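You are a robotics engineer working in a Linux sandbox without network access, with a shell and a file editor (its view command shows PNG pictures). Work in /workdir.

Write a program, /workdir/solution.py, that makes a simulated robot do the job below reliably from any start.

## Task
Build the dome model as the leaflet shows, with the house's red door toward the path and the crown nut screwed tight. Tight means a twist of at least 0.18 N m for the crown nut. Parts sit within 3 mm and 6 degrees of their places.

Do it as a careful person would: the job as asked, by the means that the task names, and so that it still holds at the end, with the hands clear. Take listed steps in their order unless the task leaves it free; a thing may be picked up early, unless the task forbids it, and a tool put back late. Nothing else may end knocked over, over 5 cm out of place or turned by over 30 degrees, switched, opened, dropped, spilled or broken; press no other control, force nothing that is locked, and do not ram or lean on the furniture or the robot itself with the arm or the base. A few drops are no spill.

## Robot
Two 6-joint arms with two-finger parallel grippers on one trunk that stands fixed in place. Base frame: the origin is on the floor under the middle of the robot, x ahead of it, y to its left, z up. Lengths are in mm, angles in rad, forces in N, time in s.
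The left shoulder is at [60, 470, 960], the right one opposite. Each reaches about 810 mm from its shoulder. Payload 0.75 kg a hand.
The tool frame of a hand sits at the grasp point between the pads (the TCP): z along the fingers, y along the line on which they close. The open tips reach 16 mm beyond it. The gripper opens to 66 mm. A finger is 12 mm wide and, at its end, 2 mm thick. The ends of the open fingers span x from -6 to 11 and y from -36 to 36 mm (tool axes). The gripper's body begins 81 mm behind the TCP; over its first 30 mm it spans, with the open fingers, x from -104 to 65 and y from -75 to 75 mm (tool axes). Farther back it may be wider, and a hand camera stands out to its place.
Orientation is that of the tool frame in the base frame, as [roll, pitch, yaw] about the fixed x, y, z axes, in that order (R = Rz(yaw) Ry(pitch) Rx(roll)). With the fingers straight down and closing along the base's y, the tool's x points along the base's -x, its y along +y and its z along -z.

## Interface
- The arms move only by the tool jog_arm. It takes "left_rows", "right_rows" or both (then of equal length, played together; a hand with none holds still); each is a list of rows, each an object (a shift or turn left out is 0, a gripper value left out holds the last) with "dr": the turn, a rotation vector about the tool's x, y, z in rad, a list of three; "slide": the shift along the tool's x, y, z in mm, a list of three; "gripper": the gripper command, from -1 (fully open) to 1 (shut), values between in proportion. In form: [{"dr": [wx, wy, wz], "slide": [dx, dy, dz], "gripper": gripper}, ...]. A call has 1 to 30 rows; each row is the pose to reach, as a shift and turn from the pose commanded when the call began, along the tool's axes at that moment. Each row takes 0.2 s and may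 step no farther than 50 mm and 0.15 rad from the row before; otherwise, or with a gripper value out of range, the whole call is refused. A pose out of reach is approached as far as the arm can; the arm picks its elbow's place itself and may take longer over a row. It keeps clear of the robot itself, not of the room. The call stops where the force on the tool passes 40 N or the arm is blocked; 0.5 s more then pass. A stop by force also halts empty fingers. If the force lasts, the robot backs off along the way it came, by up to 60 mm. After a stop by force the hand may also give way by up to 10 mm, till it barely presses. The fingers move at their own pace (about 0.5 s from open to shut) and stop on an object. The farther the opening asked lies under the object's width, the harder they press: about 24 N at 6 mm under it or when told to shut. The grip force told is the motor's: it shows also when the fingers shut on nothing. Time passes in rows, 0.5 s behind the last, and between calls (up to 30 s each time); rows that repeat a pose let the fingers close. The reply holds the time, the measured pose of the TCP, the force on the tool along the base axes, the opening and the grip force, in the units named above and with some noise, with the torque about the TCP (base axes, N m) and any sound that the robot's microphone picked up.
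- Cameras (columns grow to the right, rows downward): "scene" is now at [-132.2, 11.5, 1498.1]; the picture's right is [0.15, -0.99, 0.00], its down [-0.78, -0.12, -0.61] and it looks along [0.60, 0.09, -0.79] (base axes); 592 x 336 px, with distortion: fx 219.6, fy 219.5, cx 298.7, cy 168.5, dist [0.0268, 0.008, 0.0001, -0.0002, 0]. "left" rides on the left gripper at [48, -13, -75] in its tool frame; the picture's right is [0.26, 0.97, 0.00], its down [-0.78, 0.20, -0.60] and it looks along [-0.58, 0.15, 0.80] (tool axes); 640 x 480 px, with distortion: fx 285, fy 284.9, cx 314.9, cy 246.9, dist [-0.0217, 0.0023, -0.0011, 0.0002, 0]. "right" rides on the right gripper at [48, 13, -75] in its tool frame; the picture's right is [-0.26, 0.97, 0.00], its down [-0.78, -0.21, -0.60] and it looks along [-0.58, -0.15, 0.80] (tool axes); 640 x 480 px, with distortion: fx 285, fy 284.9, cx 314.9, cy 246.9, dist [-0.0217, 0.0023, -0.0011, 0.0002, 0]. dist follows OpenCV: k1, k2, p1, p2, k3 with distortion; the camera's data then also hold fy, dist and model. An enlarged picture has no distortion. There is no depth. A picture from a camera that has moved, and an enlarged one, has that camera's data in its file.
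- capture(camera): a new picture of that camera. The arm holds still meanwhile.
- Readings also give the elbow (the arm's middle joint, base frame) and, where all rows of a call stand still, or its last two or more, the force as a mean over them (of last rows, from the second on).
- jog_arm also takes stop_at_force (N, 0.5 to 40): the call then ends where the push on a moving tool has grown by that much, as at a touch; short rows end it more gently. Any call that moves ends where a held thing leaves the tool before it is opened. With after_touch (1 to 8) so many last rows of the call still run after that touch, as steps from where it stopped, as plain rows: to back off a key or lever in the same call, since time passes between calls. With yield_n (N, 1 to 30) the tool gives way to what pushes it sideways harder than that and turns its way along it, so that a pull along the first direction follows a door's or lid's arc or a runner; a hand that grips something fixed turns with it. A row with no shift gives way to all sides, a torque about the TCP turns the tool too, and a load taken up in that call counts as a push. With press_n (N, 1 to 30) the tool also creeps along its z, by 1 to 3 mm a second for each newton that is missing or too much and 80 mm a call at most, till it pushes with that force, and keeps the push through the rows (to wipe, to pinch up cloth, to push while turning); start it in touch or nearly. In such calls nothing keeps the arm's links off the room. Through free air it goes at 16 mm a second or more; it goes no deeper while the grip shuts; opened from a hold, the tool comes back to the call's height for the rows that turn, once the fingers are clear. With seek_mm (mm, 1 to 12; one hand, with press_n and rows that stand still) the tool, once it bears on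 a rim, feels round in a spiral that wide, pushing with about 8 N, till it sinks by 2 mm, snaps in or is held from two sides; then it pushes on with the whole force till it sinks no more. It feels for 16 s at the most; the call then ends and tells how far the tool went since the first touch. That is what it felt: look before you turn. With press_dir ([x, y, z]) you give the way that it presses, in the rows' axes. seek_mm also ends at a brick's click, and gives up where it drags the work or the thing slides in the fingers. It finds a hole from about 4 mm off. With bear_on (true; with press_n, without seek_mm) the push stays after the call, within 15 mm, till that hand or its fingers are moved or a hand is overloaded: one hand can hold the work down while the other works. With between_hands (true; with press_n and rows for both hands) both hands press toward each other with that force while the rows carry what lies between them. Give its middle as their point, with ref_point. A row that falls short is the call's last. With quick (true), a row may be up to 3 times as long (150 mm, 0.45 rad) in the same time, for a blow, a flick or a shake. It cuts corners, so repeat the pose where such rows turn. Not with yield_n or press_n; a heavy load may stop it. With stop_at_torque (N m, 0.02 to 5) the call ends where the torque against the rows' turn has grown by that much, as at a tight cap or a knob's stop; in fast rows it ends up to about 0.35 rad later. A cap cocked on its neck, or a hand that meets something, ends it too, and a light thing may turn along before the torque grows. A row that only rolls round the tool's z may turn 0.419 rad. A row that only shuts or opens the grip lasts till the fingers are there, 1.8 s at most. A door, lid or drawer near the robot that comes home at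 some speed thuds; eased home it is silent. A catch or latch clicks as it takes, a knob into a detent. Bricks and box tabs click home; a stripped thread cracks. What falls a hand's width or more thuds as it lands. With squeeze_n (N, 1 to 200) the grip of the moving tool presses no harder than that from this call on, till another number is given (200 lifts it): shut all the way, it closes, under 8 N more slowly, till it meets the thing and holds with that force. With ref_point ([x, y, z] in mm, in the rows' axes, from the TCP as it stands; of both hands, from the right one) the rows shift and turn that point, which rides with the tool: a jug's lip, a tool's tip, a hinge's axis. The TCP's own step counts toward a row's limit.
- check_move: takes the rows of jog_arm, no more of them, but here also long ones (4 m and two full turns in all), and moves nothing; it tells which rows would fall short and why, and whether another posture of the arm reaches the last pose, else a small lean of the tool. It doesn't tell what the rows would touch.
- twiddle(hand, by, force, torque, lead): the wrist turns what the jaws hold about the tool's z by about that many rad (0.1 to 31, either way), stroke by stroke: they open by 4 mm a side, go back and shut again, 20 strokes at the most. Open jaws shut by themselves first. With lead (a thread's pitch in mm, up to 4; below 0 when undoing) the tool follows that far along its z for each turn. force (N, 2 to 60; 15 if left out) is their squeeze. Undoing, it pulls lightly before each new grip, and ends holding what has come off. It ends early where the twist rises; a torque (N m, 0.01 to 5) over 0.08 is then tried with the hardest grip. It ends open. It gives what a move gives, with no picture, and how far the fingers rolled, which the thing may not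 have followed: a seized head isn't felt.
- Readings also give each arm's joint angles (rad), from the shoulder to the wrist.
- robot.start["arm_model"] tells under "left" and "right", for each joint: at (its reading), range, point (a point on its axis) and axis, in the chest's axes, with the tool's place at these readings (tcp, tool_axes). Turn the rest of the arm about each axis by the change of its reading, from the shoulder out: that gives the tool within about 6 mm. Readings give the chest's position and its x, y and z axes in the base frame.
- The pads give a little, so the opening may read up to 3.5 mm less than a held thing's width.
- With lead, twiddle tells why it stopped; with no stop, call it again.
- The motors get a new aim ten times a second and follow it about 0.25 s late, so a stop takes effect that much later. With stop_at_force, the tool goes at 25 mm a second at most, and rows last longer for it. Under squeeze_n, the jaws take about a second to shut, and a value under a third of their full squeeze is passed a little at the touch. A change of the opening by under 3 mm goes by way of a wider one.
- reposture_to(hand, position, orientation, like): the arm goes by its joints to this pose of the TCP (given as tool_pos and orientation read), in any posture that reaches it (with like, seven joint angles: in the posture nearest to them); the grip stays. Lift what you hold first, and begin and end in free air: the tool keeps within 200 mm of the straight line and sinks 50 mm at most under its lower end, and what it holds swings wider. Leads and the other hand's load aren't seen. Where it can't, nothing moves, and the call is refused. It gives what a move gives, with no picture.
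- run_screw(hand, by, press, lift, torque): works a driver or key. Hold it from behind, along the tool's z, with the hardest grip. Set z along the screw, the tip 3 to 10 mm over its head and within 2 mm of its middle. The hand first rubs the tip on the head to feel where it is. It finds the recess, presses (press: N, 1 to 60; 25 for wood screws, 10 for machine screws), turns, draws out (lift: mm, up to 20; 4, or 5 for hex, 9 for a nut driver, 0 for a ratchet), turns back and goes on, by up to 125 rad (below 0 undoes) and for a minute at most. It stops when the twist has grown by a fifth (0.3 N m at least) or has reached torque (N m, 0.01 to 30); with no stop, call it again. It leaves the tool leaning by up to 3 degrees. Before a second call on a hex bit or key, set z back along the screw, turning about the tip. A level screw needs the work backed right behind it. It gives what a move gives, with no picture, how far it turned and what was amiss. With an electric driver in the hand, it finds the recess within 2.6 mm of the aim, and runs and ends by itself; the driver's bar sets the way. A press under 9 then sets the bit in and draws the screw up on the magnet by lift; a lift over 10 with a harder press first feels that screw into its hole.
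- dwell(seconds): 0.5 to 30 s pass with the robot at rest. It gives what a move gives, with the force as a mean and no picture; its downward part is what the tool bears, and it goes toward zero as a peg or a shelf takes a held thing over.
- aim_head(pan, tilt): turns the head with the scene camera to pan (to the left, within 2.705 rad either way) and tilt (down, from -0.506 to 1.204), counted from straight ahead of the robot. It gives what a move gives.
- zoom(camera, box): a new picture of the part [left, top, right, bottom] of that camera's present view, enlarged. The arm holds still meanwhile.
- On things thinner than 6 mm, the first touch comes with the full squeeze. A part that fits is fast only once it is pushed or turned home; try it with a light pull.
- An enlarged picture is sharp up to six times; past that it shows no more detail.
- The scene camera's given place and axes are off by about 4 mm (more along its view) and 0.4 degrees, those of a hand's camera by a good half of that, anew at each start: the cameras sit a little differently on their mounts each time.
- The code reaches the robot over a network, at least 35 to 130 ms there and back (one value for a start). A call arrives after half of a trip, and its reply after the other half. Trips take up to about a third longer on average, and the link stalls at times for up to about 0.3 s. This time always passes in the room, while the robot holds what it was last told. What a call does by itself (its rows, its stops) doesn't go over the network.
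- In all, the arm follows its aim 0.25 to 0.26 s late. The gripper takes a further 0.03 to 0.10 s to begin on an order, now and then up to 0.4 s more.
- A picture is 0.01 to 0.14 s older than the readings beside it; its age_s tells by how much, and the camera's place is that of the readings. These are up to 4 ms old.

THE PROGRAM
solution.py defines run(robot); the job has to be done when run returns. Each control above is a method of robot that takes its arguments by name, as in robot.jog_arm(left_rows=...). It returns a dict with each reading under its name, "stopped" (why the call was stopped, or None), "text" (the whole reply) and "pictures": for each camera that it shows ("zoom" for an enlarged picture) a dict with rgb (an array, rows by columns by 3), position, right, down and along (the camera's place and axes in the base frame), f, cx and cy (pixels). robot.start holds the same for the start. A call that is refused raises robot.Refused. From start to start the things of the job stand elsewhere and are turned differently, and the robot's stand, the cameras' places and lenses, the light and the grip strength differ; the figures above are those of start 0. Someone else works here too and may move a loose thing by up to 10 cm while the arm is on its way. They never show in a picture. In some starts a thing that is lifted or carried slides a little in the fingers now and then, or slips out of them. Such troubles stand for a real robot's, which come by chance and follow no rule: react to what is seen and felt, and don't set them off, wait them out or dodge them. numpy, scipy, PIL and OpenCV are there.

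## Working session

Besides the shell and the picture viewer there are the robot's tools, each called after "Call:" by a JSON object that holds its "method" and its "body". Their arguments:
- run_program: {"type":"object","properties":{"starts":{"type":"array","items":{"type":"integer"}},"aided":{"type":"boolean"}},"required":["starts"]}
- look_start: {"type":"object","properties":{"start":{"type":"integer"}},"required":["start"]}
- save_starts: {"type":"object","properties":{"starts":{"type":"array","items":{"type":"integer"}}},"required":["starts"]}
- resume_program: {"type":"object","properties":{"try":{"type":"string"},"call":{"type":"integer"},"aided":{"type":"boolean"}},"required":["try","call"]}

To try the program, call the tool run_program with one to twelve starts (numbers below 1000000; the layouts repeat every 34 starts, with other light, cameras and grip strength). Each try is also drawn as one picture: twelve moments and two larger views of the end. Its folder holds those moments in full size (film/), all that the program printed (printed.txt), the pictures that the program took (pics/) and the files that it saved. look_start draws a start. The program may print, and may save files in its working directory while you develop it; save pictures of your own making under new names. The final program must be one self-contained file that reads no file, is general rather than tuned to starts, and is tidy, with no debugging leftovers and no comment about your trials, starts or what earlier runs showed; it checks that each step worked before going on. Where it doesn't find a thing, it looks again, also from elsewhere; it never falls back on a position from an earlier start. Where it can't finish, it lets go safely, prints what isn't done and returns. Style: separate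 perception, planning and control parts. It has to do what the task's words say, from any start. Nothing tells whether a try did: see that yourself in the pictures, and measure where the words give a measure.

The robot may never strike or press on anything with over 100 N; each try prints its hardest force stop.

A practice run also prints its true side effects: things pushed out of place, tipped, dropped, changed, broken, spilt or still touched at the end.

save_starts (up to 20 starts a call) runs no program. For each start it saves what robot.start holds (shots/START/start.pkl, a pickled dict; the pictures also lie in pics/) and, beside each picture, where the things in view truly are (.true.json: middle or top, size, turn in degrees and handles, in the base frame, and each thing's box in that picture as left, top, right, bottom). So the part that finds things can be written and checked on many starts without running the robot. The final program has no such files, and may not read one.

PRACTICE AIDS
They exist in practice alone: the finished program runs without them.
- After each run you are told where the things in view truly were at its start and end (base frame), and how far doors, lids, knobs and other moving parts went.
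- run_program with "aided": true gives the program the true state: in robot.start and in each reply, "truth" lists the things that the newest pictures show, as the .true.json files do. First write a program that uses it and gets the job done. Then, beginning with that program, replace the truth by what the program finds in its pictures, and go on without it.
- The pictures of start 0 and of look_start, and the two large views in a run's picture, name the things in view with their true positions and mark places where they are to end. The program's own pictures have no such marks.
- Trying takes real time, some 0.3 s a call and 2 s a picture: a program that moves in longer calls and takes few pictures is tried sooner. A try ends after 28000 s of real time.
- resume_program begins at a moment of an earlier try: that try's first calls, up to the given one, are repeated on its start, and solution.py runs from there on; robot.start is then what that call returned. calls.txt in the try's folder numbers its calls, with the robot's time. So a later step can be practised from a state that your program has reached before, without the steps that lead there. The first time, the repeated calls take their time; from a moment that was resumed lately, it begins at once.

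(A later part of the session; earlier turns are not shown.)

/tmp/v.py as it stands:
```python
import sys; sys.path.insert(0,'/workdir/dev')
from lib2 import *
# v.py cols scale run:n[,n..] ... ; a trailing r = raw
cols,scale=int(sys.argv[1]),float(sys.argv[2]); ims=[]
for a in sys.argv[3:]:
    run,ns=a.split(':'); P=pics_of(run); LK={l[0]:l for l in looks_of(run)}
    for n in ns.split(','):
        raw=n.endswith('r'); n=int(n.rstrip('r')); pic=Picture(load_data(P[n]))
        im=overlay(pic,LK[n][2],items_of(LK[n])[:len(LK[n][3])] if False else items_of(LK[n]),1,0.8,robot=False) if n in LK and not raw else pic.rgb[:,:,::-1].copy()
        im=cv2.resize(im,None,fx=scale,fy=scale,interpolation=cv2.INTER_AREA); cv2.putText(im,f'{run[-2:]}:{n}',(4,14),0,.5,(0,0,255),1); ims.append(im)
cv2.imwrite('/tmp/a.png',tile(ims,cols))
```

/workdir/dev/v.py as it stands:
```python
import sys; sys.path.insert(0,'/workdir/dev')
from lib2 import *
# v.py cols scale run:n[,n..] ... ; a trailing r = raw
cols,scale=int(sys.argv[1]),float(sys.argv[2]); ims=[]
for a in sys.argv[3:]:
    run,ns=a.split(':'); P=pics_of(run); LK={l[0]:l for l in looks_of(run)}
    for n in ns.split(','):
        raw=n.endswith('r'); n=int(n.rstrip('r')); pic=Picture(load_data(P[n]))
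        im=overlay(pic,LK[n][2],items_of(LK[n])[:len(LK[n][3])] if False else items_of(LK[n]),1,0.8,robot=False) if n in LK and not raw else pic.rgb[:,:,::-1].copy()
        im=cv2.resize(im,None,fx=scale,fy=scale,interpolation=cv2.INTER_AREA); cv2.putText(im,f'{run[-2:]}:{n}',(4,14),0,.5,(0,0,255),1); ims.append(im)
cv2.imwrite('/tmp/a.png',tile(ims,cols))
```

Call:
{"method": "run_program", "body": {"starts": [32,33,123,132,125,126,131,133,104,107,109,112]}}

```text
start 32: the program ran to its end; ended at 1420 s after 698 calls; force stops 0; side effects: none; picture: runs/042_start32/film.png
truly, at the start (base frame, mm): plywood rib middle [545.0, 450.0, 818.0], turned 180.0 degrees; plywood rib middle [545.0, 413.0, 818.0], turned 180.0 degrees; plywood rib middle [545.0, 376.0, 818.0], turned 180.0 degrees; plywood rib middle [545.0, 339.0, 818.0], turned 180.0 degrees; plywood rib middle [545.0, 302.0, 818.0], turned 180.0 degrees; plywood rib middle [545.0, 265.0, 818.0], turned 180.0 degrees; model tree middle [326.0, 252.0, 770.0], turned -167.0 degrees; model tree middle [311.0, 553.0, 770.0], turned 59.0 degrees; dome mast middle [316.0, 453.0, 816.0], turned -33.0 degrees; model house middle [294.0, -91.0, 756.0], turned 90.0 degrees; house roof middle [344.0, -319.0, 753.0], turned 148.0 degrees; pink hoop middle [566.0, -240.0, 746.0], turned -92.0 degrees; crown nut middle [322.0, -194.0, 748.0], turned 123.0 degrees; round turf base middle [470.0, 50.0, 761.0], turned -90.0 degrees
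truly, at the end (base frame, mm): plywood rib middle [411.0, 85.0, 827.0], turned 151.0 degrees; plywood rib middle [410.0, 17.0, 827.0], turned -150.0 degrees; plywood rib middle [470.0, 118.0, 827.0], turned 90.0 degrees; plywood rib middle [469.0, -18.0, 827.0], turned -89.0 degrees; plywood rib middle [528.0, 84.0, 827.0], turned 30.0 degrees; plywood rib middle [528.0, 16.0, 827.0], turned -30.0 degrees; model tree middle [503.0, -5.0, 788.0], turned -110.0 degrees; model tree middle [502.0, 107.0, 788.0], turned -106.0 degrees; dome mast middle [469.0, 51.0, 834.0], turned -34.0 degrees; model house middle [408.0, 51.0, 774.0], turned -90.0 degrees; house roof middle [408.0, 51.0, 796.0], turned -90.0 degrees; pink hoop middle [470.0, 51.0, 850.0], turned -1.0 degrees; crown nut middle [469.0, 51.0, 904.0], turned 19.0 degrees
The model is built and the crown nut is tight.

start 33: the program ran to its end; ended at 1575 s after 775 calls; force stops 0; side effects: none; picture: runs/042_start33/film.png
truly, at the start (base frame, mm): plywood rib middle [545.0, 350.0, 818.0], turned -180.0 degrees; plywood rib middle [545.0, 313.0, 818.0], turned -180.0 degrees; plywood rib middle [545.0, 276.0, 818.0], turned -180.0 degrees; plywood rib middle [545.0, 239.0, 818.0], turned -180.0 degrees; plywood rib middle [545.0, 202.0, 818.0], turned -180.0 degrees; plywood rib middle [545.0, 165.0, 818.0], turned -180.0 degrees; model tree middle [430.0, 131.0, 770.0], turned 60.0 degrees; model tree middle [289.0, 381.0, 770.0], turned 120.0 degrees; dome mast middle [418.0, 344.0, 816.0], turned 31.0 degrees; model house middle [375.0, -354.0, 756.0], turned -102.0 degrees; house roof middle [484.0, -526.0, 753.0], turned 36.0 degrees; pink hoop middle [525.0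, -350.0, 746.0], turned -90.0 degrees; crown nut middle [303.0, -318.0, 748.0], turned -146.0 degrees; round turf base middle [470.0, -50.0, 761.0], turned -90.0 degrees
truly, at the end (base frame, mm): plywood rib middle [412.0, -15.0, 827.0], turned 150.0 degrees; plywood rib middle [410.0, -83.0, 827.0], turned -150.0 degrees; plywood rib middle [471.0, 17.0, 827.0], turned 90.0 degrees; plywood rib middle [468.0, -118.0, 827.0], turned -90.0 degrees; plywood rib middle [529.0, -18.0, 827.0], turned 30.0 degrees; plywood rib middle [528.0, -86.0, 827.0], turned -30.0 degrees; model tree middle [502.0, -107.0, 788.0], turned -159.0 degrees; model tree middle [503.0, 5.0, 788.0], turned -166.0 degrees; dome mast middle [470.0, -50.0, 834.0], turned -34.0 degrees; model house middle [408.0, -50.0, 774.0], turned -90.0 degrees; house roof middle [409.0, -49.0, 796.0], turned 90.0 degrees; pink hoop middle [470.0, -52.0, 850.0], turned -18.0 degrees; crown nut middle [469.0, -50.0, 904.0], turned 133.0 degrees
Setback: the tree slid in the fingers
Setback: the tree slid in the fingers
The model is built and the crown nut is tight.

start 123: the program ran to its end; ended at 1360 s after 668 calls; force stops 0; side effects: none; picture: runs/042_start123/film.png
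truly, at the start (base frame, mm): plywood rib middle [495.0, 350.0, 818.0], turned -180.0 degrees; plywood rib middle [495.0, 313.0, 818.0], turned -180.0 degrees; plywood rib middle [495.0, 276.0, 818.0], turned -180.0 degrees; plywood rib middle [495.0, 239.0, 818.0], turned -180.0 degrees; plywood rib middle [495.0, 202.0, 818.0], turned -180.0 degrees; plywood rib middle [495.0, 165.0, 818.0], turned -180.0 degrees; model tree middle [380.0, 259.0, 770.0], turned -26.0 degrees; model tree middle [209.0, -42.0, 770.0], turned -72.0 degrees; dome mast middle [255.0, 249.0, 816.0], turned -174.0 degrees; model house middle [252.0, -251.0, 756.0], turned 94.0 degrees; house roof middle [319.0, -441.0, 753.0], turned -73.0 degrees; pink hoop middle [490.0, -347.0, 746.0], turned -81.0 degrees; crown nut middle [315.0, -268.0, 748.0], turned -142.0 degrees; round turf base middle [420.0, -50.0, 761.0], turned -90.0 degrees; leaflet middle [737.0, -79.0, 873.0], turned -89.0 degrees
truly, at the end (base frame, mm): plywood rib middle [362.0, -16.0, 827.0], turned 149.0 degrees; plywood rib middle [360.0, -84.0, 827.0], turned -151.0 degrees; plywood rib middle [422.0, 16.0, 827.0], turned 89.0 degrees; plywood rib middle [418.0, -119.0, 827.0], turned -91.0 degrees; plywood rib middle [479.0, -20.0, 827.0], turned 29.0 degrees; plywood rib middle [478.0, -88.0, 827.0], turned -31.0 degrees; model tree middle [454.0, 3.0, 788.0], turned -101.0 degrees; model tree middle [452.0, -108.0, 788.0], turned 151.0 degrees; dome mast middle [420.0, -52.0, 834.0], turned -34.0 degrees; model house middle [358.0, -50.0, 774.0], turned -91.0 degrees; house roof middle [358.0, -50.0, 796.0], turned -91.0 degrees; pink hoop middle [420.0, -52.0, 850.0], turned -40.0 degrees; crown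 nut middle [420.0, -52.0, 904.0], turned 125.0 degrees
The model is built and the crown nut is tight.

start 132: the program ran to its end; ended at 1516 s after 799 calls; force stops 0; side effects: none; picture: runs/042_start132/film.png
truly, at the start (base frame, mm): plywood rib middle [645.0, 500.0, 818.0], turned 180.0 degrees; plywood rib middle [645.0, 463.0, 818.0], turned 180.0 degrees; plywood rib middle [645.0, 426.0, 818.0], turned 180.0 degrees; plywood rib middle [645.0, 389.0, 818.0], turned 180.0 degrees; plywood rib middle [645.0, 352.0, 818.0], turned 180.0 degrees; plywood rib middle [645.0, 315.0, 818.0], turned 180.0 degrees; model tree middle [409.0, 411.0, 770.0], turned -16.0 degrees; model tree middle [538.0, 274.0, 770.0], turned 0.0 degrees; dome mast middle [395.0, 330.0, 816.0], turned 39.0 degrees; model house middle [405.0, -376.0, 756.0], turned 120.0 degrees; house roof middle [447.0, -220.0, 753.0], turned 159.0 degrees; pink hoop middle [637.0, -229.0, 746.0], turned -163.0 degrees; crown nut middle [454.0, -122.0, 748.0], turned -56.0 degrees; round turf base middle [570.0, 100.0, 761.0], turned -90.0 degrees
truly, at the end (base frame, mm): plywood rib middle [512.0, 134.0, 827.0], turned 150.0 degrees; plywood rib middle [511.0, 67.0, 827.0], turned -150.0 degrees; plywood rib middle [570.0, 167.0, 827.0], turned 90.0 degrees; plywood rib middle [569.0, 32.0, 827.0], turned -89.0 degrees; plywood rib middle [629.0, 133.0, 827.0], turned 31.0 degrees; plywood rib middle [629.0, 66.0, 827.0], turned -29.0 degrees; model tree middle [603.0, 156.0, 788.0], turned 32.0 degrees; model tree middle [603.0, 44.0, 788.0], turned -60.0 degrees; dome mast middle [570.0, 100.0, 834.0], turned 147.0 degrees; model house middle [508.0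, 100.0, 774.0], turned -90.0 degrees; house roof middle [509.0, 99.0, 796.0], turned -90.0 degrees; pink hoop middle [571.0, 100.0, 850.0], turned -160.0 degrees; crown nut middle [570.0, 100.0, 904.0], turned -52.0 degrees
The model is built and the crown nut is tight.

start 125: the program ran to its end; ended at 1526 s after 773 calls; force stops 0; side effects: none; picture: runs/042_start125/film.png
truly, at the start (base frame, mm): plywood rib middle [595.0, 400.0, 818.0], turned 180.0 degrees; plywood rib middle [595.0, 363.0, 818.0], turned 180.0 degrees; plywood rib middle [595.0, 326.0, 818.0], turned 180.0 degrees; plywood rib middle [595.0, 289.0, 818.0], turned 180.0 degrees; plywood rib middle [595.0, 252.0, 818.0], turned 180.0 degrees; plywood rib middle [595.0, 215.0, 818.0], turned 180.0 degrees; model tree middle [395.0, 458.0, 770.0], turned -110.0 degrees; model tree middle [495.0, 476.0, 770.0], turned -107.0 degrees; dome mast middle [476.0, 235.0, 816.0], turned -144.0 degrees; model house middle [382.0, -218.0, 756.0], turned -123.0 degrees; house roof middle [442.0, -520.0, 753.0], turned 163.0 degrees; pink hoop middle [577.0, -310.0, 746.0], turned 14.0 degrees; crown nut middle [375.0, -288.0, 748.0], turned 162.0 degrees; round turf base middle [520.0, 0.0, 761.0], turned -90.0 degrees
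truly, at the end (base frame, mm): plywood rib middle [461.0, 35.0, 827.0], turned 151.0 degrees; plywood rib middle [460.0, -33.0, 827.0], turned -149.0 degrees; plywood rib middle [520.0, 68.0, 827.0], turned 91.0 degrees; plywood rib middle [519.0, -67.0, 827.0], turned -89.0 degrees; plywood rib middle [578.0, 34.0, 827.0], turned 30.0 degrees; plywood rib middle [578.0, -33.0, 827.0], turned -30.0 degrees; model tree middle [553.0, -55.0, 788.0], turned 177.0 degrees; model tree middle [552.0, 57.0, 788.0], turned -93.0 degrees; dome mast middle [519.0, 1.0, 834.0], turned 147.0 degrees; model house middle [458.0, 1.0, 774.0], turned -90.0 degrees; house roof middle [458.0, 1.0, 796.0], turned 90.0 degrees; pink hoop middle [518.0, 1.0, 850.0], turned 114.0 degrees; crown nut middle [520.0, 1.0, 904.0], turned 66.0 degrees
The model is built and the crown nut is tight.

start 126: the program ran to its end; ended at 1438 s after 755 calls; force stops 0; side effects: none; picture: runs/042_start126/film.png
truly, at the start (base frame, mm): plywood rib middle [545.0, 450.0, 818.0], turned 180.0 degrees; plywood rib middle [545.0, 413.0, 818.0], turned 180.0 degrees; plywood rib middle [545.0, 376.0, 818.0], turned 180.0 degrees; plywood rib middle [545.0, 339.0, 818.0], turned 180.0 degrees; plywood rib middle [545.0, 302.0, 818.0], turned 180.0 degrees; plywood rib middle [545.0, 265.0, 818.0], turned 180.0 degrees; model tree middle [296.0, 376.0, 770.0], turned -68.0 degrees; model tree middle [425.0, 573.0, 770.0], turned -146.0 degrees; dome mast middle [434.0, 491.0, 816.0], turned 121.0 degrees; model house middle [327.0, -148.0, 756.0], turned 1.0 degrees; house roof middle [320.0, -283.0, 753.0], turned 91.0 degrees; pink hoop middle [517.0, -280.0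, 746.0], turned -104.0 degrees; crown nut middle [384.0, -458.0, 748.0], turned 159.0 degrees; round turf base middle [470.0, 50.0, 761.0], turned -90.0 degrees
truly, at the end (base frame, mm): plywood rib middle [412.0, 84.0, 827.0], turned 150.0 degrees; plywood rib middle [411.0, 17.0, 827.0], turned -150.0 degrees; plywood rib middle [471.0, 117.0, 827.0], turned 90.0 degrees; plywood rib middle [469.0, -18.0, 827.0], turned -90.0 degrees; plywood rib middle [529.0, 83.0, 827.0], turned 30.0 degrees; plywood rib middle [528.0, 15.0, 827.0], turned -30.0 degrees; model tree middle [503.0, -6.0, 788.0], turned -2.0 degrees; model tree middle [503.0, 106.0, 788.0], turned -146.0 degrees; dome mast middle [470.0, 50.0, 834.0], turned -153.0 degrees; model house middle [408.0, 50.0, 774.0], turned -90.0 degrees; house roof middle [408.0, 51.0, 796.0], turned -90.0 degrees; pink hoop middle [469.0, 51.0, 850.0], turned 13.0 degrees; crown nut middle [470.0, 50.0, 904.0], turned 14.0 degrees
Setback: the right hand does not see the house where it was
The model is built and the crown nut is tight.

start 131: the program ran to its end; ended at 1560 s after 774 calls; force stops 0; side effects: none; picture: runs/042_start131/film.png
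truly, at the start (base frame, mm): plywood rib middle [595.0, 400.0, 818.0], turned 180.0 degrees; plywood rib middle [595.0, 363.0, 818.0], turned 180.0 degrees; plywood rib middle [595.0, 326.0, 818.0], turned 180.0 degrees; plywood rib middle [595.0, 289.0, 818.0], turned 180.0 degrees; plywood rib middle [595.0, 252.0, 818.0], turned 180.0 degrees; plywood rib middle [595.0, 215.0, 818.0], turned 180.0 degrees; model tree middle [488.0, 529.0, 770.0], turned 144.0 degrees; model tree middle [487.0, 194.0, 770.0], turned -164.0 degrees; dome mast middle [614.0, 454.0, 825.0], turned -90.0 degrees; model house middle [375.0, -228.0, 756.0], turned 176.0 degrees; house roof middle [329.0, -152.0, 753.0], turned -86.0 degrees; pink hoop middle [553.0, -323.0, 746.0], turned 7.0 degrees; crown nut middle [344.0, -335.0, 748.0], turned 72.0 degrees; round turf base middle [520.0, 0.0, 761.0], turned -90.0 degrees
truly, at the end (base frame, mm): plywood rib middle [462.0, 34.0, 827.0], turned 150.0 degrees; plywood rib middle [461.0, -33.0, 827.0], turned -149.0 degrees; plywood rib middle [520.0, 67.0, 827.0], turned 90.0 degrees; plywood rib middle [519.0, -68.0, 827.0], turned -90.0 degrees; plywood rib middle [578.0, 33.0, 827.0], turned 30.0 degrees; plywood rib middle [578.0, -34.0, 827.0], turned -29.0 degrees; model tree middle [553.0, 56.0, 788.0], turned 138.0 degrees; model tree middle [553.0, -56.0, 788.0], turned 157.0 degrees; dome mast middle [519.0, 0.0, 834.0], turned -33.0 degrees; model house middle [458.0, 0.0, 774.0], turned -90.0 degrees; house roof middle [458.0, 1.0, 796.0], turned 90.0 degrees; pink hoop middle [518.0, 0.0, 850.0], turned 108.0 degrees; crown nut middle [519.0, 0.0, 904.0], turned -24.0 degrees
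The model is built and the crown nut is tight.

start 133: the program ran to its end; ended at 2331 s after 651 calls; force stops 0; side effects: dm mast on the floor; picture: runs/042_start133/film.png
truly, at the start (base frame, mm): plywood rib middle [445.0, 350.0, 818.0], turned 180.0 degrees; plywood rib middle [445.0, 313.0, 818.0], turned 180.0 degrees; plywood rib middle [445.0, 276.0, 818.0], turned 180.0 degrees; plywood rib middle [445.0, 239.0, 818.0], turned 180.0 degrees; plywood rib middle [445.0, 207.0, 818.0], turned 178.0 degrees; plywood rib middle [446.0, 162.0, 818.0], turned -177.0 degrees; model tree middle [522.0, 395.0, 770.0], turned 148.0 degrees; model tree middle [268.0, 431.0, 770.0], turned 30.0 degrees; dome mast middle [358.0, 188.0, 803.0], turned -176.0 degrees; model house middle [290.0, -298.0, 756.0], turned -138.0 degrees; house roof middle [227.0, -520.0, 753.0], turned -100.0 degrees; pink hoop middle [450.0, -327.0, 746.0], turned -92.0 degrees; crown nut middle [274.0, -436.0, 748.0], turned -101.0 degrees; round turf base middle [370.0, -50.0, 761.0], turned -90.0 degrees; leaflet middle [707.0, -139.0, 873.0], turned -96.0 degrees
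truly, at the end (base frame, mm): plywood rib middle [445.0, 350.0, 818.0], turned 180.0 degrees; plywood rib middle [445.0, 313.0, 818.0], turned 180.0 degrees; plywood rib middle [445.0, 276.0, 818.0], turned 180.0 degrees; plywood rib middle [445.0, 239.0, 818.0], turned 180.0 degrees; plywood rib middle [445.0, 213.0, 819.0], turned -180.0 degrees; plywood rib middle [452.0, 155.0, 812.0], turned -180.0 degrees; model tree middle [403.0, -105.0, 788.0], turned 165.0 degrees; model tree middle [402.0, 7.0, 788.0], turned -134.0 degrees; dome mast middle [392.0, 683.0, 20.0], turned 3.0 degrees; model house middle [308.0, -49.0, 774.0], turned -90.0 degrees; house roof middle [309.0, -49.0, 796.0], turned -90.0 degrees; pink hoop middle [450.0, -327.0, 746.0], turned -92.0 degrees; crown nut middle [274.0, -436.0, 748.0], turned -101.0 degrees
Setback: the left hand lost sight of the mast
Setback: the left fingers did not close on the mast as planned
Setback: there is no way for the left arm
Setback: the mast does not go in
Setback: the left arm stopped: stopped in row 6 (left hand): the held thing left the tool; the commanded pose is now the measured one
Setback: a part for the mast was not found
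Setback: a part for the mast was not found
Setback: a part for the mast was not found
Not done: mast, rib 1, rib 2, rib 3, rib 4, rib 5, rib 6, hoop, crown nut, tightening the nut

start 104: the program ran to its end; ended at 1276 s after 673 calls; force stops 0; side effects: none; picture: runs/042_start104/film.png
truly, at the start (base frame, mm): plywood rib middle [545.0, 500.0, 818.0], turned 180.0 degrees; plywood rib middle [545.0, 463.0, 818.0], turned 180.0 degrees; plywood rib middle [545.0, 426.0, 818.0], turned 180.0 degrees; plywood rib middle [545.0, 389.0, 818.0], turned 180.0 degrees; plywood rib middle [545.0, 352.0, 818.0], turned 180.0 degrees; plywood rib middle [545.0, 315.0, 818.0], turned 180.0 degrees; model tree middle [283.0, 246.0, 770.0], turned 31.0 degrees; model tree middle [430.0, 395.0, 770.0], turned -177.0 degrees; dome mast middle [319.0, 463.0, 816.0], turned 158.0 degrees; model house middle [295.0, -238.0, 756.0], turned -138.0 degrees; house roof middle [363.0, -99.0, 753.0], turned 18.0 degrees; pink hoop middle [529.0, -322.0, 746.0], turned 123.0 degrees; crown nut middle [309.0, -322.0, 748.0], turned 171.0 degrees; round turf base middle [470.0, 100.0, 761.0], turned -90.0 degrees
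truly, at the end (base frame, mm): plywood rib middle [412.0, 134.0, 827.0], turned 150.0 degrees; plywood rib middle [411.0, 67.0, 827.0], turned -150.0 degrees; plywood rib middle [471.0, 168.0, 827.0], turned 90.0 degrees; plywood rib middle [469.0, 32.0, 827.0], turned -90.0 degrees; plywood rib middle [530.0, 133.0, 827.0], turned 30.0 degrees; plywood rib middle [529.0, 65.0, 827.0], turned -29.0 degrees; model tree middle [503.0, 44.0, 788.0], turned -48.0 degrees; model tree middle [503.0, 156.0, 788.0], turned -167.0 degrees; dome mast middle [470.0, 100.0, 834.0], turned -94.0 degrees; model house middle [408.0, 99.0, 774.0], turned -90.0 degrees; house roof middle [409.0, 99.0, 796.0], turned 90.0 degrees; pink hoop middle [470.0, 100.0, 850.0], turned -178.0 degrees; crown nut middle [470.0, 100.0, 904.0], turned 78.0 degrees
The model is built and the crown nut is tight.

start 107: the program ran to its end; ended at 1596 s after 781 calls; force stops 0; side effects: none; picture: runs/042_start107/film.png
truly, at the start (base frame, mm): plywood rib middle [595.0, 400.0, 818.0], turned 180.0 degrees; plywood rib middle [595.0, 363.0, 818.0], turned 180.0 degrees; plywood rib middle [595.0, 326.0, 818.0], turned 180.0 degrees; plywood rib middle [595.0, 289.0, 818.0], turned 180.0 degrees; plywood rib middle [595.0, 252.0, 818.0], turned 180.0 degrees; plywood rib middle [595.0, 215.0, 818.0], turned 180.0 degrees; model tree middle [572.0, 441.0, 779.0], turned 168.0 degrees; model tree middle [332.0, 101.0, 770.0], turned 92.0 degrees; dome mast middle [411.0, 485.0, 816.0], turned 35.0 degrees; model house middle [433.0, -502.0, 756.0], turned -29.0 degrees; house roof middle [332.0, -267.0, 753.0], turned 162.0 degrees; pink hoop middle [509.0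, -297.0, 746.0], turned -95.0 degrees; crown nut middle [536.0, -473.0, 748.0], turned 107.0 degrees; round turf base middle [520.0, 0.0, 761.0], turned -90.0 degrees
truly, at the end (base frame, mm): plywood rib middle [460.0, 34.0, 827.0], turned 149.0 degrees; plywood rib middle [459.0, -33.0, 827.0], turned -150.0 degrees; plywood rib middle [520.0, 67.0, 827.0], turned 90.0 degrees; plywood rib middle [517.0, -68.0, 827.0], turned -91.0 degrees; plywood rib middle [577.0, 31.0, 827.0], turned 29.0 degrees; plywood rib middle [576.0, -36.0, 827.0], turned -30.0 degrees; model tree middle [552.0, 55.0, 788.0], turned 178.0 degrees; model tree middle [551.0, -58.0, 788.0], turned 67.0 degrees; dome mast middle [518.0, -1.0, 834.0], turned -94.0 degrees; model house middle [456.0, 0.0, 774.0], turned -90.0 degrees; house roof middle [457.0, 1.0, 796.0], turned -90.0 degrees; pink hoop middle [518.0, -1.0, 850.0], turned 7.0 degrees; crown nut middle [518.0, -1.0, 904.0], turned 89.0 degrees
Setback: the rib slid in the fingers
Setback: the rib slid in the fingers
The model is built and the crown nut is tight.

start 109: the program ran to its end; ended at 1583 s after 781 calls; force stops 0; side effects: none; picture: runs/042_start109/film.png
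truly, at the start (base frame, mm): plywood rib middle [645.0, 400.0, 818.0], turned 180.0 degrees; plywood rib middle [645.0, 363.0, 818.0], turned 180.0 degrees; plywood rib middle [645.0, 326.0, 818.0], turned 180.0 degrees; plywood rib middle [645.0, 289.0, 818.0], turned 180.0 degrees; plywood rib middle [645.0, 252.0, 818.0], turned 180.0 degrees; plywood rib middle [645.0, 215.0, 818.0], turned 180.0 degrees; model tree middle [478.0, 498.0, 770.0], turned -71.0 degrees; model tree middle [639.0, 446.0, 779.0], turned -174.0 degrees; dome mast middle [412.0, 332.0, 816.0], turned 57.0 degrees; model house middle [424.0, -233.0, 756.0], turned -49.0 degrees; house roof middle [529.0, -529.0, 753.0], turned -139.0 degrees; pink hoop middle [643.0, -333.0, 746.0], turned -82.0 degrees; crown nut middle [426.0, -390.0, 748.0], turned 75.0 degrees; round turf base middle [570.0, 0.0, 761.0], turned -90.0 degrees
truly, at the end (base frame, mm): plywood rib middle [511.0, 35.0, 827.0], turned 151.0 degrees; plywood rib middle [511.0, -32.0, 827.0], turned -149.0 degrees; plywood rib middle [569.0, 69.0, 827.0], turned 91.0 degrees; plywood rib middle [569.0, -66.0, 827.0], turned -89.0 degrees; plywood rib middle [628.0, 35.0, 827.0], turned 31.0 degrees; plywood rib middle [628.0, -33.0, 827.0], turned -29.0 degrees; model tree middle [602.0, 58.0, 788.0], turned 33.0 degrees; model tree middle [603.0, -54.0, 788.0], turned -174.0 degrees; dome mast middle [569.0, 1.0, 834.0], turned 148.0 degrees; model house middle [508.0, 1.0, 774.0], turned -89.0 degrees; house roof middle [508.0, 2.0, 796.0], turned -89.0 degrees; pink hoop middle [570.0, 1.0, 850.0], turned -50.0 degrees; crown nut middle [569.0, 1.0, 904.0], turned -142.0 degrees
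The model is built and the crown nut is tight.

start 112: the program ran to its end; ended at 1212 s after 657 calls; force stops 0; side effects: none; picture: runs/042_start112/film.png
truly, at the start (base frame, mm): plywood rib middle [495.0, 450.0, 818.0], turned 180.0 degrees; plywood rib middle [495.0, 413.0, 818.0], turned 180.0 degrees; plywood rib middle [495.0, 376.0, 818.0], turned 180.0 degrees; plywood rib middle [495.0, 339.0, 818.0], turned 180.0 degrees; plywood rib middle [495.0, 302.0, 818.0], turned 180.0 degrees; plywood rib middle [495.0, 265.0, 818.0], turned 180.0 degrees; model tree middle [269.0, 292.0, 770.0], turned -17.0 degrees; model tree middle [275.0, 567.0, 770.0], turned -24.0 degrees; dome mast middle [383.0, 518.0, 816.0], turned 121.0 degrees; model house middle [261.0, -177.0, 756.0], turned 58.0 degrees; house roof middle [386.0, -446.0, 753.0], turned -54.0 degrees; pink hoop middle [468.0, -249.0, 746.0], turned -180.0 degrees; crown nut middle [512.0, -422.0, 748.0], turned 54.0 degrees; round turf base middle [420.0, 50.0, 761.0], turned -90.0 degrees; leaflet middle [698.0, 148.0, 873.0], turned -86.0 degrees
truly, at the end (base frame, mm): plywood rib middle [365.0, 89.0, 827.0], turned 146.0 degrees; plywood rib middle [359.0, 22.0, 827.0], turned -154.0 degrees; plywood rib middle [426.0, 118.0, 827.0], turned 86.0 degrees; plywood rib middle [414.0, -17.0, 827.0], turned -94.0 degrees; plywood rib middle [481.0, 79.0, 827.0], turned 26.0 degrees; plywood rib middle [476.0, 12.0, 827.0], turned -34.0 degrees; model tree middle [449.0, -8.0, 788.0], turned 54.0 degrees; model tree middle [457.0, 104.0, 788.0], turned -18.0 degrees; dome mast middle [420.0, 51.0, 834.0], turned -158.0 degrees; model house middle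 [359.0, 56.0, 774.0], turned -94.0 degrees; house roof middle [359.0, 55.0, 796.0], turned 86.0 degrees; pink hoop middle [419.0, 51.0, 850.0], turned -79.0 degrees; crown nut middle [420.0, 51.0, 904.0], turned 41.0 degrees
The model is built and the crown nut is tight.
```

```bash
cd /workdir; grep -n "checkpoint" runs/042_start133/log.txt; sed -n '/checkpoint .* mast/,$p' runs/042_start133/log.txt | cut -c1-190 | head -170
```

```text
67:== checkpoint 91 house
93:== checkpoint 121 roof
128:== checkpoint 164 right tree
159:== checkpoint 198 left tree
193:== checkpoint 239 mast
208:== checkpoint 258 recover
212:== checkpoint 264 mast
219:== checkpoint 273 recover
223:== checkpoint 279 mast
235:== checkpoint 290 recover
242:== checkpoint 298 mast
276:== checkpoint 332 recover
279:== checkpoint 336 recover
324:== checkpoint 395 mast
365:== checkpoint 447 recover
406:== checkpoint 501 mast
442:== checkpoint 548 recover
483:== checkpoint 600 mast
== checkpoint 239 mast
   [240] look scene: rack:0.67/239 base:0.78/149 mast:0.05/37 hoop:0.83/20 rib:0.84/18 rib:0.35/15 rib:0.79/14 rib:0.87/14 rib:0.86/13 rib:0.51/9
   [241] look scene: base:0.79/138 hoop:0.85/89 mast:0.00/13
   [242] look scene: mast:0.03/95
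   [243] look scene: mast:0.01/103
   [244] look scene: 
   [248] look scene: base:0.73/297 rack:0.71/250 rib:0.77/45 rib:0.83/41 rib:0.55/36 rib:0.85/36 house:0.37/35 rib:0.86/35 roof:0.59/34 rib:0.86/32 hoop:0.82/19 tree:0.83/13 tree:0.84/13
   [249] admit scene mast True [-0.18  0.45  0.47  0.46  0.08  0.08 -0.2 ] [0.54 0.54 0.53] [351.5  192.49 800.79] [-0.51  0.77  0.39] 57
   [251] look left: rack:0.68/254 base:0.65/192 rib:0.86/92 rib:0.67/72 rib:0.85/68 rib:0.81/47 rib:0.84/42 rib:0.82/40
   [252] admit left mast True [ 0.    0.4   0.42  0.4  -0.04 -0.05  0.    0.42] [0.42 0.34 0.42] [370.43 180.69 771.48] [0.27 0.93 0.25] 89
[252] step mast pick 1.87 left [ 0.  0. 55.] 13.8 2.0s
   [254] look left: rack:0.72/218 base:0.56/118 mast:0.05/101 rib:0.86/82 rib:0.86/56 rib:0.86/46 rib:0.27/41 rib:0.84/41 rib:0.58/33
   [255] look left: mast:0.54/97
   [258] look left: mast:0.42/151
!! [258] Setback: the left hand lost sight of the mast
== checkpoint 258 recover
   [262] look scene: base:0.72/296 rack:0.76/258 rib:0.80/42 rib:0.84/42 mast:0.63/41 house:0.39/37 rib:0.83/36 roof:0.61/35 rib:0.84/35 rib:0.85/34 rib:0.77/25 hoop:0.83/19 tree:0.83/13 tre
   [263] look scene: base:0.76/298 hoop:0.85/148 nut:0.83/29 house:0.30/27 roof:0.68/25 rack:0.77/22 tree:0.84/11
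   [264] look scene: mast:0.63/108
== checkpoint 264 mast
   [265] look scene: base:0.73/297 rack:0.76/256 mast:0.68/44 rib:0.79/42 rib:0.84/42 house:0.40/36 rib:0.83/36 rib:0.87/35 roof:0.60/34 rib:0.84/34 rib:0.79/26 hoop:0.83/19 tree:0.83/13
   [266] look scene: base:0.77/296 hoop:0.85/148 nut:0.82/27 house:0.32/26 roof:0.70/25 rack:0.77/22
[266] step mast pick 0.66 left [ 0.  0. 85.] 13.8 1.7s
   [268] look left: rack:0.73/236 base:0.73/214 mast:0.64/84 rib:0.72/68 rib:0.83/51 rib:0.81/48 rib:0.85/45 rib:0.81/33 rib:0.61/23 tree:0.75/16
   [271] look left: mast:0.51/171
!! [273] Setback: the left fingers did not close on the mast as planned
== checkpoint 273 recover
   [277] look scene: base:0.74/296 rack:0.74/254 mast:0.37/49 rib:0.07/43 rib:0.75/41 rib:0.85/36 rib:0.84/36 house:0.34/35 roof:0.59/33 rib:0.86/31 rib:0.03/26 hoop:0.83/19 tree:0.83/13
   [278] look scene: base:0.76/293 hoop:0.85/148 house:0.32/26 nut:0.82/26 roof:0.67/25 rack:0.78/22
   [279] look scene: mast:0.62/97
== checkpoint 279 mast
   [280] look scene: base:0.72/302 rack:0.73/254 mast:0.65/51 rib:0.75/40 rib:0.08/39 rib:0.85/36 house:0.35/35 rib:0.84/35 roof:0.60/32 rib:0.87/31 rib:0.07/30 hoop:0.82/19 tree:0.83/13
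   [281] look scene: base:0.75/288 hoop:0.85/148 nut:0.81/27 house:0.29/26 roof:0.68/25 rack:0.78/22
[281] step mast pick 0.70 left [ 0.  0. 55.] 13.8 5.2s
   [283] look left: rack:0.73/219 base:0.74/84 mast:0.57/79 rib:0.53/60 rib:0.04/46 rib:0.69/46 rib:0.12/33 rib:0.55/20 rib:0.79/17
   [286] look left: mast:0.47/152
   [288] grip 12.2 13.8 26.3 [ 0.13  1.24 -0.2  -0.25 -0.01  0.11]
   [290] look left: mast:0.41/141
   [290] SLID mast [-2.28 -1.29 10.49  0.96 11.05  1.53] left:0.41>0.66
   in hand [-2.28 -1.29 10.49  0.96 11.05  1.53] w 12.2
[290] step mast set in 0.92 0.0s
!! [290] Setback: there is no way for the left arm
== checkpoint 290 recover
   [293] look scene: base:0.72/307 rack:0.71/258 rib:0.10/45 rib:0.84/42 rib:0.20/37 rib:0.85/36 house:0.33/35 rib:0.87/35 rib:0.85/34 roof:0.57/32 hoop:0.82/19 tree:0.83/14
   [294] look scene: base:0.75/291 hoop:0.85/148 nut:0.82/27 house:0.30/26 roof:0.68/25 rack:0.78/22
   [296] look right: base:0.73/295 hoop:0.86/129 rack:0.73/117 house:0.51/39 roof:0.76/36 tree:0.71/25 tree:0.71/21 rib:0.06/15
   [297] look right: base:0.74/297 house:0.73/62 roof:0.83/51 tree:0.74/40 tree:0.78/35
   [298] look scene: base:0.77/286 roof:0.73/43 house:0.54/30 tree:0.86/21 tree:0.86/19
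   inspect house 0.12 roof 0.10 right tree 0.15 left tree 0.14
== checkpoint 298 mast
[298] step mast set in 1.72 0.1s
   [301] look left: mast:0.50/134 base:0.86/70
   in hand [-0.18  0.17 -0.38  0.18  1.54 -0.11] w 12.2
   [303] look right: base:0.72/291 hoop:0.85/141 mast:0.79/81 house:0.52/38 rack:0.82/36 roof:0.65/30 tree:0.74/25 tree:0.76/22
   [305] look left: mast:0.52/136 base:0.84/77
   [306] look right: base:0.82/273 mast:0.68/136
   in hand [-0.04 -0.1  -0.36  0.12  0.28 -0.02] w 12.2
   [306] measure [-1.41 -0.86 45.23  0.05  0.06 -0.18] stray 1.7 
   [308] line_up [-0.03  0.06 27.83 -0.01 -0.08  0.05] stray 0.1 
   [310] rock [-0.35  1.6  21.67  0.28  0.47 -0.21] stray 1.7 
   [310] enter [-0.35  1.6  21.67  0.28  0.47 -0.21] stray 1.7 False
   [312] look left: mast:0.49/133 base:0.86/73
   [313] look right: base:0.83/273 mast:0.69/135
   in hand [-0.42  0.06  0.1   0.83 -1.02 -0.69] w 11.9
   [313] measure [ 1.38  0.3  43.68 -1.11  0.2  -0.48] stray 1.5 
   [315] line_up [-0.19 -0.53 27.42 -0.04 -0.02 -0.05] stray 0.6 
   [317] rock [ 1.03 -1.7  21.21 -0.05  0.12  0.05] stray 2.0 
   [317] enter [ 1.03 -1.7  21.21 -0.05  0.12  0.05] stray 2.0 False
   [319] look left: mast:0.45/134 base:0.84/88
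   [320] look right: base:0.82/274 mast:0.74/131
   in hand [-0.5   0.09 -0.02 -0.38  1.83  0.86] w 11.9
   [320] measure [-1.08  1.67 41.79  2.22  0.98  0.17] stray 2.0 
   [322] line_up [-0.   -0.54 27.88  0.01 -0.16 -0.26] stray 0.6 
   [324] rock [-1.77  1.11 22.27  0.15  0.5   0.04] stray 2.1 
   [324] enter [-1.77  1.11 22.27  0.15  0.5   0.04] stray 2.1 False
   [326] look left: mast:0.48/138 base:0.85/81
   [327] look right: base:0.81/266 mast:0.72/132
   in hand [-0.32  0.38  0.55  1.64 -1.66  0.98] w 11.9
   [327] measure [ 1.68 -0.16 41.3  -0.61 -1.21 -1.46] stray 1.8 
   [330] line_up [-0.16  0.33 27.98  0.15  0.09  0.12] stray 0.4 
   [332] rock [ 1.37 -2.66 21.12 -0.27 -0.14 -0.15] stray 3.0 
   [332] enter [ 1.37 -2.66 21.12 -0.27 -0.14 -0.15] stray 3.0 False
!! [332] Setback: the mast does not go in
== checkpoint 332 recover
   [336] ! stopped in row 6 (left hand): the held thing left the tool; the commanded pose is now the measured one heard: thud
!! [336] Setback: the left arm stopped: stopped in row 6 (left hand): the held thing left the tool; the commanded pose is now the measured one
== checkpoint 336 recover
   [341] look scene: base:0.75/306 rack:0.72/259 rib:0.11/44 rib:0.84/42 rib:0.20/37 rib:0.85/36 rib:0.84/35 rib:0.85/34 house:0.37/28 roof:0.62/28 hoop:0.83/19 tree:0.84/14 tree:0.85/13
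   [342] look scene: base:0.74/301 hoop:0.85/148 nut:0.83/28 roof:0.62/25 house:0.36/24 rack:0.78/21 tree:0.82/12
   [343] admit scene mast False [1.] []
   [344] admit scene mast False [1.] []
   [345] look scene: base:0.75/296 rack:0.72/250 rib:0.11/44 rib:0.84/42 rib:0.15/37 rib:0.85/36 rib:0.86/35 house:0.39/34 rib:0.85/34 roof:0.55/33 hoop:0.83/19 tree:0.83/14 tree:0.85/13
   [346] admit scene mast False [-0.19 -0.07 -0.06  0.03 -0.06 -0.05 -0.26] [0.04 0.   0.  ]
   [347] admit scene mast False [-0.28 -0.41 -0.4  -0.4  -0.49 -0.49 -0.56] [0.]
   [348] look scene: base:0.73/306 hoop:0.85/148 nut:0.83/26 roof:0.64/25 house:0.42/24 rack:0.78/22 tree:0.80/12
   [349] admit scene mast False [0.35 0.54 0.51 0.54 0.6  0.61 0.34] [0.65 0.65 0.73]
   [350] admit scene mast False [-0.27 -0.4  -0.4  -0.4  -0.49 -0.5  -0.56] [0.]
   [352] look right: base:0.75/295 rack:0.69/148 hoop:0.87/141 rib:0.07/48 rib:0.79/46 rib:0.16/45 rib:0.63/45 rib:0.81/44 rib:0.72/40 roof:0.67/39 house:0.52/31 tree:0.85/19 tree:0.84/17
   [353] admit right mast False [ 0.    0.12  0.12  0.12  0.04  0.   -0.16] [0.13 0.13 0.12]
   [354] admit right mast False [0. 0. 0. 0. 0. 0. 0.] [0. 0. 0.]
   [356] look left: base:0.73/311 rack:0.74/240 hoop:0.83/105 rib:0.85/63 rib:0.78/57 rib:0.79/44 house:0.30/39 rib:0.37/37 rib:0.28/30 roof:0.66/26 rib:0.82/21 tree:0.83/18 tree:0.68/18 nut
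   [357] admit left mast False [0.12 0.5  0.5  0.5  0.35 0.39 0.33] [0.5  0.5  0.49]
   [358] admit left mast False [0.   0.11 0.11 0.1  0.   0.   0.  ] [0.11 0.13 0.13]
   [360] look right: base:0.73/211 hoop:0.82/141 rack:0.67/92 nut:0.84/34 rib:0.08/30 tree:0.72/22 roof:0.77/22 tree:0.77/21 rib:0.56/16 house:0.60/13
   [361] admit right mast False [0.03 0.02 0.02 0.01 0.01 0.01 0.01] [0.03 0.01 0.04]
   [362] admit right mast False [0.   0.18 0.17 0.18 0.   0.   0.  ] [0.23 0.22 0.22]
   [363] admit right mast False [0.   0.17 0.16 0.16 0.   0.   0.  ] [0.23 0.23 0.22]
   [364] admit right mast False [0. 0. 0. 0. 0. 0. 0.] [0. 0. 0.]
   [366] look right: base:0.58/264 rack:0.68/65 house:0.38/36 rib:0.14/36 roof:0.64/29 tree:0.77/20 nut:0.62/19 tree:0.62/17 hoop:0.75/14 rib:0.00/10
   [367] admit right mast False [0.   0.02 0.04 0.01 0.   0.   0.01] [0.06 0.06 0.07]
   [368] admit right mast False [0.   0.03 0.01 0.01 0.   0.   0.  ] [0.04 0.04 0.01]
   [369] admit right mast False [0. 0. 0. 0. 0. 0. 0.] [0. 0. 0.]
   [371] look left: rack:0.72/276 rib:0.77/59 rib:0.86/60 rib:0.82/56 rib:0.82/47 rib:0.16/42 rib:0.80/21
   [372] admit left mast False [0.   0.03 0.03 0.03 0.06 0.06 0.  ] [0.01 0.09 0.05]
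   [375] look right: hoop:0.85/122 base:0.69/105 nut:0.83/26
   [376] admit right mast False [0.07 0.16 0.15 0.15 0.04 0.08 0.07] [0.23 0.23 0.24]
   [377] admit right mast False [0.   0.09 0.1  0.09 0.1  0.08 0.14] [0.02 0.09 0.3 ]
   [379] look left: base:0.75/283 rack:0.66/187 rib:0.04/64 rib:0.04/62 rib:0.78/40 hoop:0.86/23 rib:0.77/19 roof:0.79/17 house:0.61/11 rib:0.66/10
   [380] admit left mast False [0.   0.16 0.16 0.17 0.   0.   0.  ] [0.17 0.16 0.16]
   [381] admit left mast False [0.   0.2  0.2  0.2  0.01 0.01 0.  ] [0.21 0.2  0.2 ]
   [382] admit left mast False [0. 0. 0. 0. 0. 0. 0.] [ 0.   -0.01  0.  ]
   [383] admit left mast False [0.   0.2  0.19 0.2  0.1  0.1  0.  ] [0.18 0.19 0.19]
   [386] look right: base:0.78/230 hoop:0.82/181 nut:0.66/25 tree:0.85/18
   [387] admit right mast False [0.31 0.67 0.68 0.67 0.36 0.36 0.27] [0.7  0.69 0.72]
   [388] admit right mast False [0. 0. 0. 0. 0. 0. 0.] [0. 0. 0.]
   [389] admit right mast False [0. 0. 0. 0. 0. 0. 0.] [0. 0. 0.]
   [391] look left: base:0.72/314 hoop:0.85/111 house:0.54/32 roof:0.53/24 tree:0.76/23 tree:0.71/21 nut:0.67/17
   [393] look right: base:0.76/292 hoop:0.85/130 rack:0.73/88 house:0.47/42 roof:0.60/26 tree:0.70/25 rib:0.02/23 tree:0.69/21 rib:0.05/10
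   [394] look left: base:0.73/287 house:0.65/43 roof:0.79/42 tree:0.81/36 tree:0.74/34
   [395] look right: base:0.80/299 house:0.67/53 roof:0.80/47 tree:0.80/35 tree:0.83/29
   inspect house 0.19 roof 0.10 right tree 0.13 left tree 0.07
== checkpoint 395 mast
   [396] look scene: base:0.72/258 rack:0.70/255 rib:0.10/45 rib:0.84/42 rib:0.19/36 rib:0.83/36 rib:0.84/35 rib:0.85/34 house:0.32/26 roof:0.58/24 tree:0.82/14 tree:0.85/13
   [397] look scene: base:0.74/237 hoop:0.86/36 rack:0.78/21 house:0.40/19 roof:0.65/19
   [398] look scene: nut:0.86/10
   [402] admit scene mast False [1.] []
   [403] admit scene mast False [1.] []
   [404] look scene: base:0.72/308 rack:0.72/255 rib:0.10/45 rib:0.84/42 rib:0.21/36 rib:0.82/36 rib:0.86/35 rib:0.85/34 house:0.34/32 roof:0.61/31 hoop:0.82/19 tree:0.82/14 tree:0.85/13
   [405] admit scene mast False [-0.2  -0.07 -0.06  0.03 -0.06 -0.05 -0.26] [0.04 0.   0.  ]
   [406] look scene: base:0.75/295 hoop:0.85/148 roof:0.63/25 nut:0.84/25 house:0.41/23 rack:0.78/22
   [407] admit scene mast False [0.36 0.54 0.51 0.54 0.6  0.61 0.34] [0.65 0.65 0.73]
   [408] admit scene mast False [-0.27 -0.41 -0.4  -0.4  -0.49 -0.5  -0.56] [0.]
   [410] look right: base:0.75/291 hoop:0.85/141 rack:0.69/140 rib:0.66/51 rib:0.07/47 rib:0.12/44 rib:0.81/42 rib:0.80/42 roof:0.64/39 rib:0.78/38 house:0.53/30 tree:0.86/18 tree:0.84/16
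   [411] admit right mast False [ 0.    0.12  0.12  0.12  0.03  0.   -0.17] [0.14 0.13 0.13]
   [412] admit right mast False [0. 0. 0. 0. 0. 0. 0.] [0. 0. 0.]
   [414] look left: base:0.72/312 rack:0.74/248 hoop:0.84/108 rib:0.86/62 rib:0.80/54 house:0.38/42 rib:0.38/40 rib:0.81/39 rib:0.23/32 rib:0.83/25 roof:0.57/24 tree:0.75/18 tree:0.69/18 nut
   [415] admit left mast False [0.1  0.64 0.63 0.64 0.42 0.41 0.34] [0.65 0.64 0.64]
   [416] admit left mast False [0.   0.11 0.11 0.1  0.   0.   0.  ] [0.11 0.11 0.11]
   [418] look right: base:0.74/203 hoop:0.85/142 rack:0.66/92 rib:0.12/36 nut:0.84/37 tree:0.75/21 tree:0.76/20 roof:0.80/25 rib:0.55/17
   [419] admit right mast False [0.01 0.   0.   0.   0.   0.   0.  ] [0.01 0.   0.  ]
   [420] admit right mast False [0.   0.17 0.16 0.17 0.   0.   0.  ] [0.22 0.22 0.22]
   [421] admit right mast False [0. 0. 0. 0. 0. 0. 0.] [0. 0. 0.]
   [422] admit right mast False [0.   0.16 0.16 0.16 0.   0.   0.  ] [0.22 0.22 0.23]
   [424] look right: base:0.59/264 rack:0.70/63 house:0.35/38 rib:0.11/34 roof:0.63/28 nut:0.57/23 tree:0.71/19 tree:0.61/17 hoop:0.74/14 rib:0.00/10
   [425] admit right mast False [0.   0.03 0.03 0.03 0.   0.   0.01] [0.05 0.04 0.05]
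   [426] admit right mast False [0.   0.04 0.03 0.02 0.   0.   0.  ] [0.05 0.04 0.04]
   [427] admit right mast False [0. 0. 0. 0. 0. 0. 0.] [0. 0. 0.]
   [429] look left: rack:0.71/277 rib:0.86/60 rib:0.84/54 rib:0.81/52 rib:0.83/49 rib:0.18/41 rib:0.77/20
   [430] admit left mast False [0.   0.03 0.02 0.02 0.05 0.05 0.  ] [0.   0.09 0.06]
   [433] look right: hoop:0.86/117 base:0.67/103 nut:0.83/25
   [434] admit right mast False [0.08 0.18 0.17 0.17 0.05 0.05 0.07] [0.25 0.24 0.23]
   [435] admit right mast False [0.   0.1  0.1  0.1  0.07 0.04 0.15] [0.29 0.1  0.1 ]
   [437] look left: base:0.75/277 rack:0.65/204 rib:0.04/63 rib:0.04/63 rib:0.82/40 hoop:0.80/23 rib:0.81/19 roof:0.82/14 house:0.64/11 rib:0.45/9
   [438] admit left mast False [0.   0.16 0.15 0.16 0.   0.   0.  ] [0.17 0.17 0.16]
   [439] admit left mast False [0.   0.2  0.21 0.21 0.02 0.01 0.  ] [0.21 0.21 0.21]
   [440] admit left mast False [0. 0. 0. 0. 0. 0. 0.] [0. 0. 0.]
   [441] admit left mast False [0.   0.18 0.18 0.19 0.1  0.1  0.  ] [0.19 0.18 0.18]
   [444] look right: base:0.78/231 hoop:0.81/178 nut:0.66/23 tree:0.86/21
   [445] admit right mast False [0.3  0.67 0.68 0.66 0.36 0.37 0.27] [0.7 0.7 0.7]
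   [446] admit right mast False [0. 0. 0. 0. 0. 0. 0.] [0. 0. 0.]
```

View /workdir/runs/042_start133/film.png

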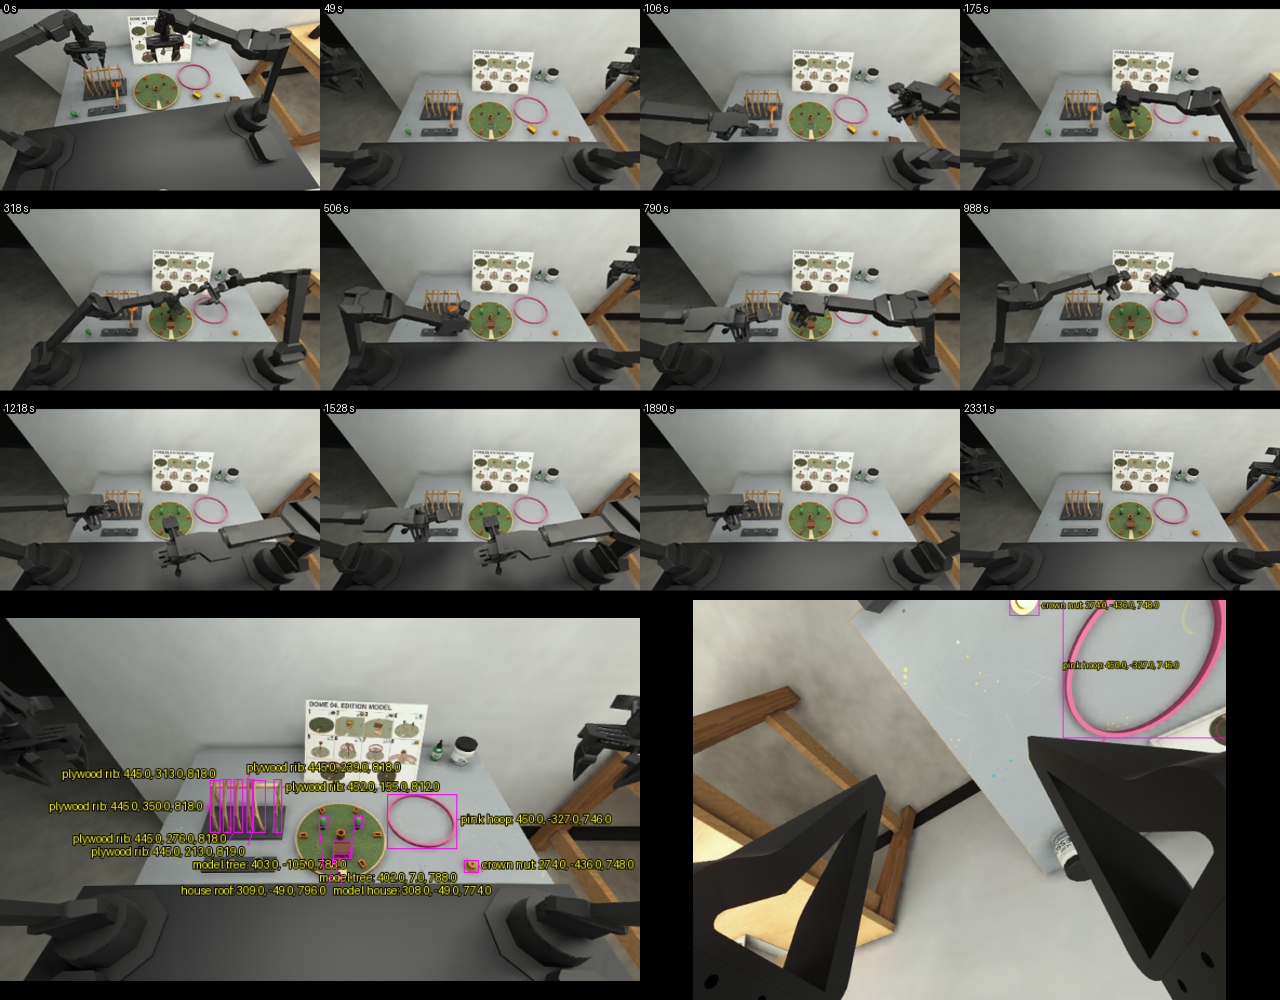

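```bash
cd /workdir; python3 dev/v.py 3 0.85 042_start133:242r,249r,252r,255,258,271,286,290,306; grep -n "mast" runs/042_start133/log.txt | sed -n 1,60p | cut -c1-60 | tr '\n' ';' | cut -c1-100; grep -o "\[[0-9]*\] look [a-z]*:\|mast:[0-9./]*" runs/042_start133/log.txt | tr '\n' ' ' | sed 's/ \[/\n[/g' | grep mast | sed -n 1,45p | tr '\n' ';'
```

```text
8:   [18] admit scene mast False [-0.21] [];9:   [19] admit scene mast False [-0.15] [];10:   [20] a
[149] look left: mast:0.01/19;[171] look left: mast:0.16/24;[183] look right: mast:0.06/46;[199] look scene: mast:0.12/41;[201] look scene: mast:0.07/123;[202] look scene: mast:0.07/123;[223] look right: mast:0.07/27;[240] look scene: mast:0.05/37;[241] look scene: mast:0.00/13;[242] look scene: mast:0.03/95;[243] look scene: mast:0.01/103;[254] look left: mast:0.05/101;[255] look left: mast:0.54/97;[258] look left: mast:0.42/151;[262] look scene: mast:0.63/41;[264] look scene: mast:0.63/108;[265] look scene: mast:0.68/44;[268] look left: mast:0.64/84;[271] look left: mast:0.51/171;[277] look scene: mast:0.37/49;[279] look scene: mast:0.62/97;[280] look scene: mast:0.65/51;[283] look left: mast:0.57/79;[286] look left: mast:0.47/152;[290] look left: mast:0.41/141;[301] look left: mast:0.50/134;[303] look right: mast:0.79/81;[305] look left: mast:0.52/136;[306] look right: mast:0.68/136;[312] look left: mast:0.49/133;[313] look right: mast:0.69/135;[319] look left: mast:0.45/134;[320] look right: mast:0.74/131;[326] look left: mast:0.48/138;[327] look right: mast:0.72/132;
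```

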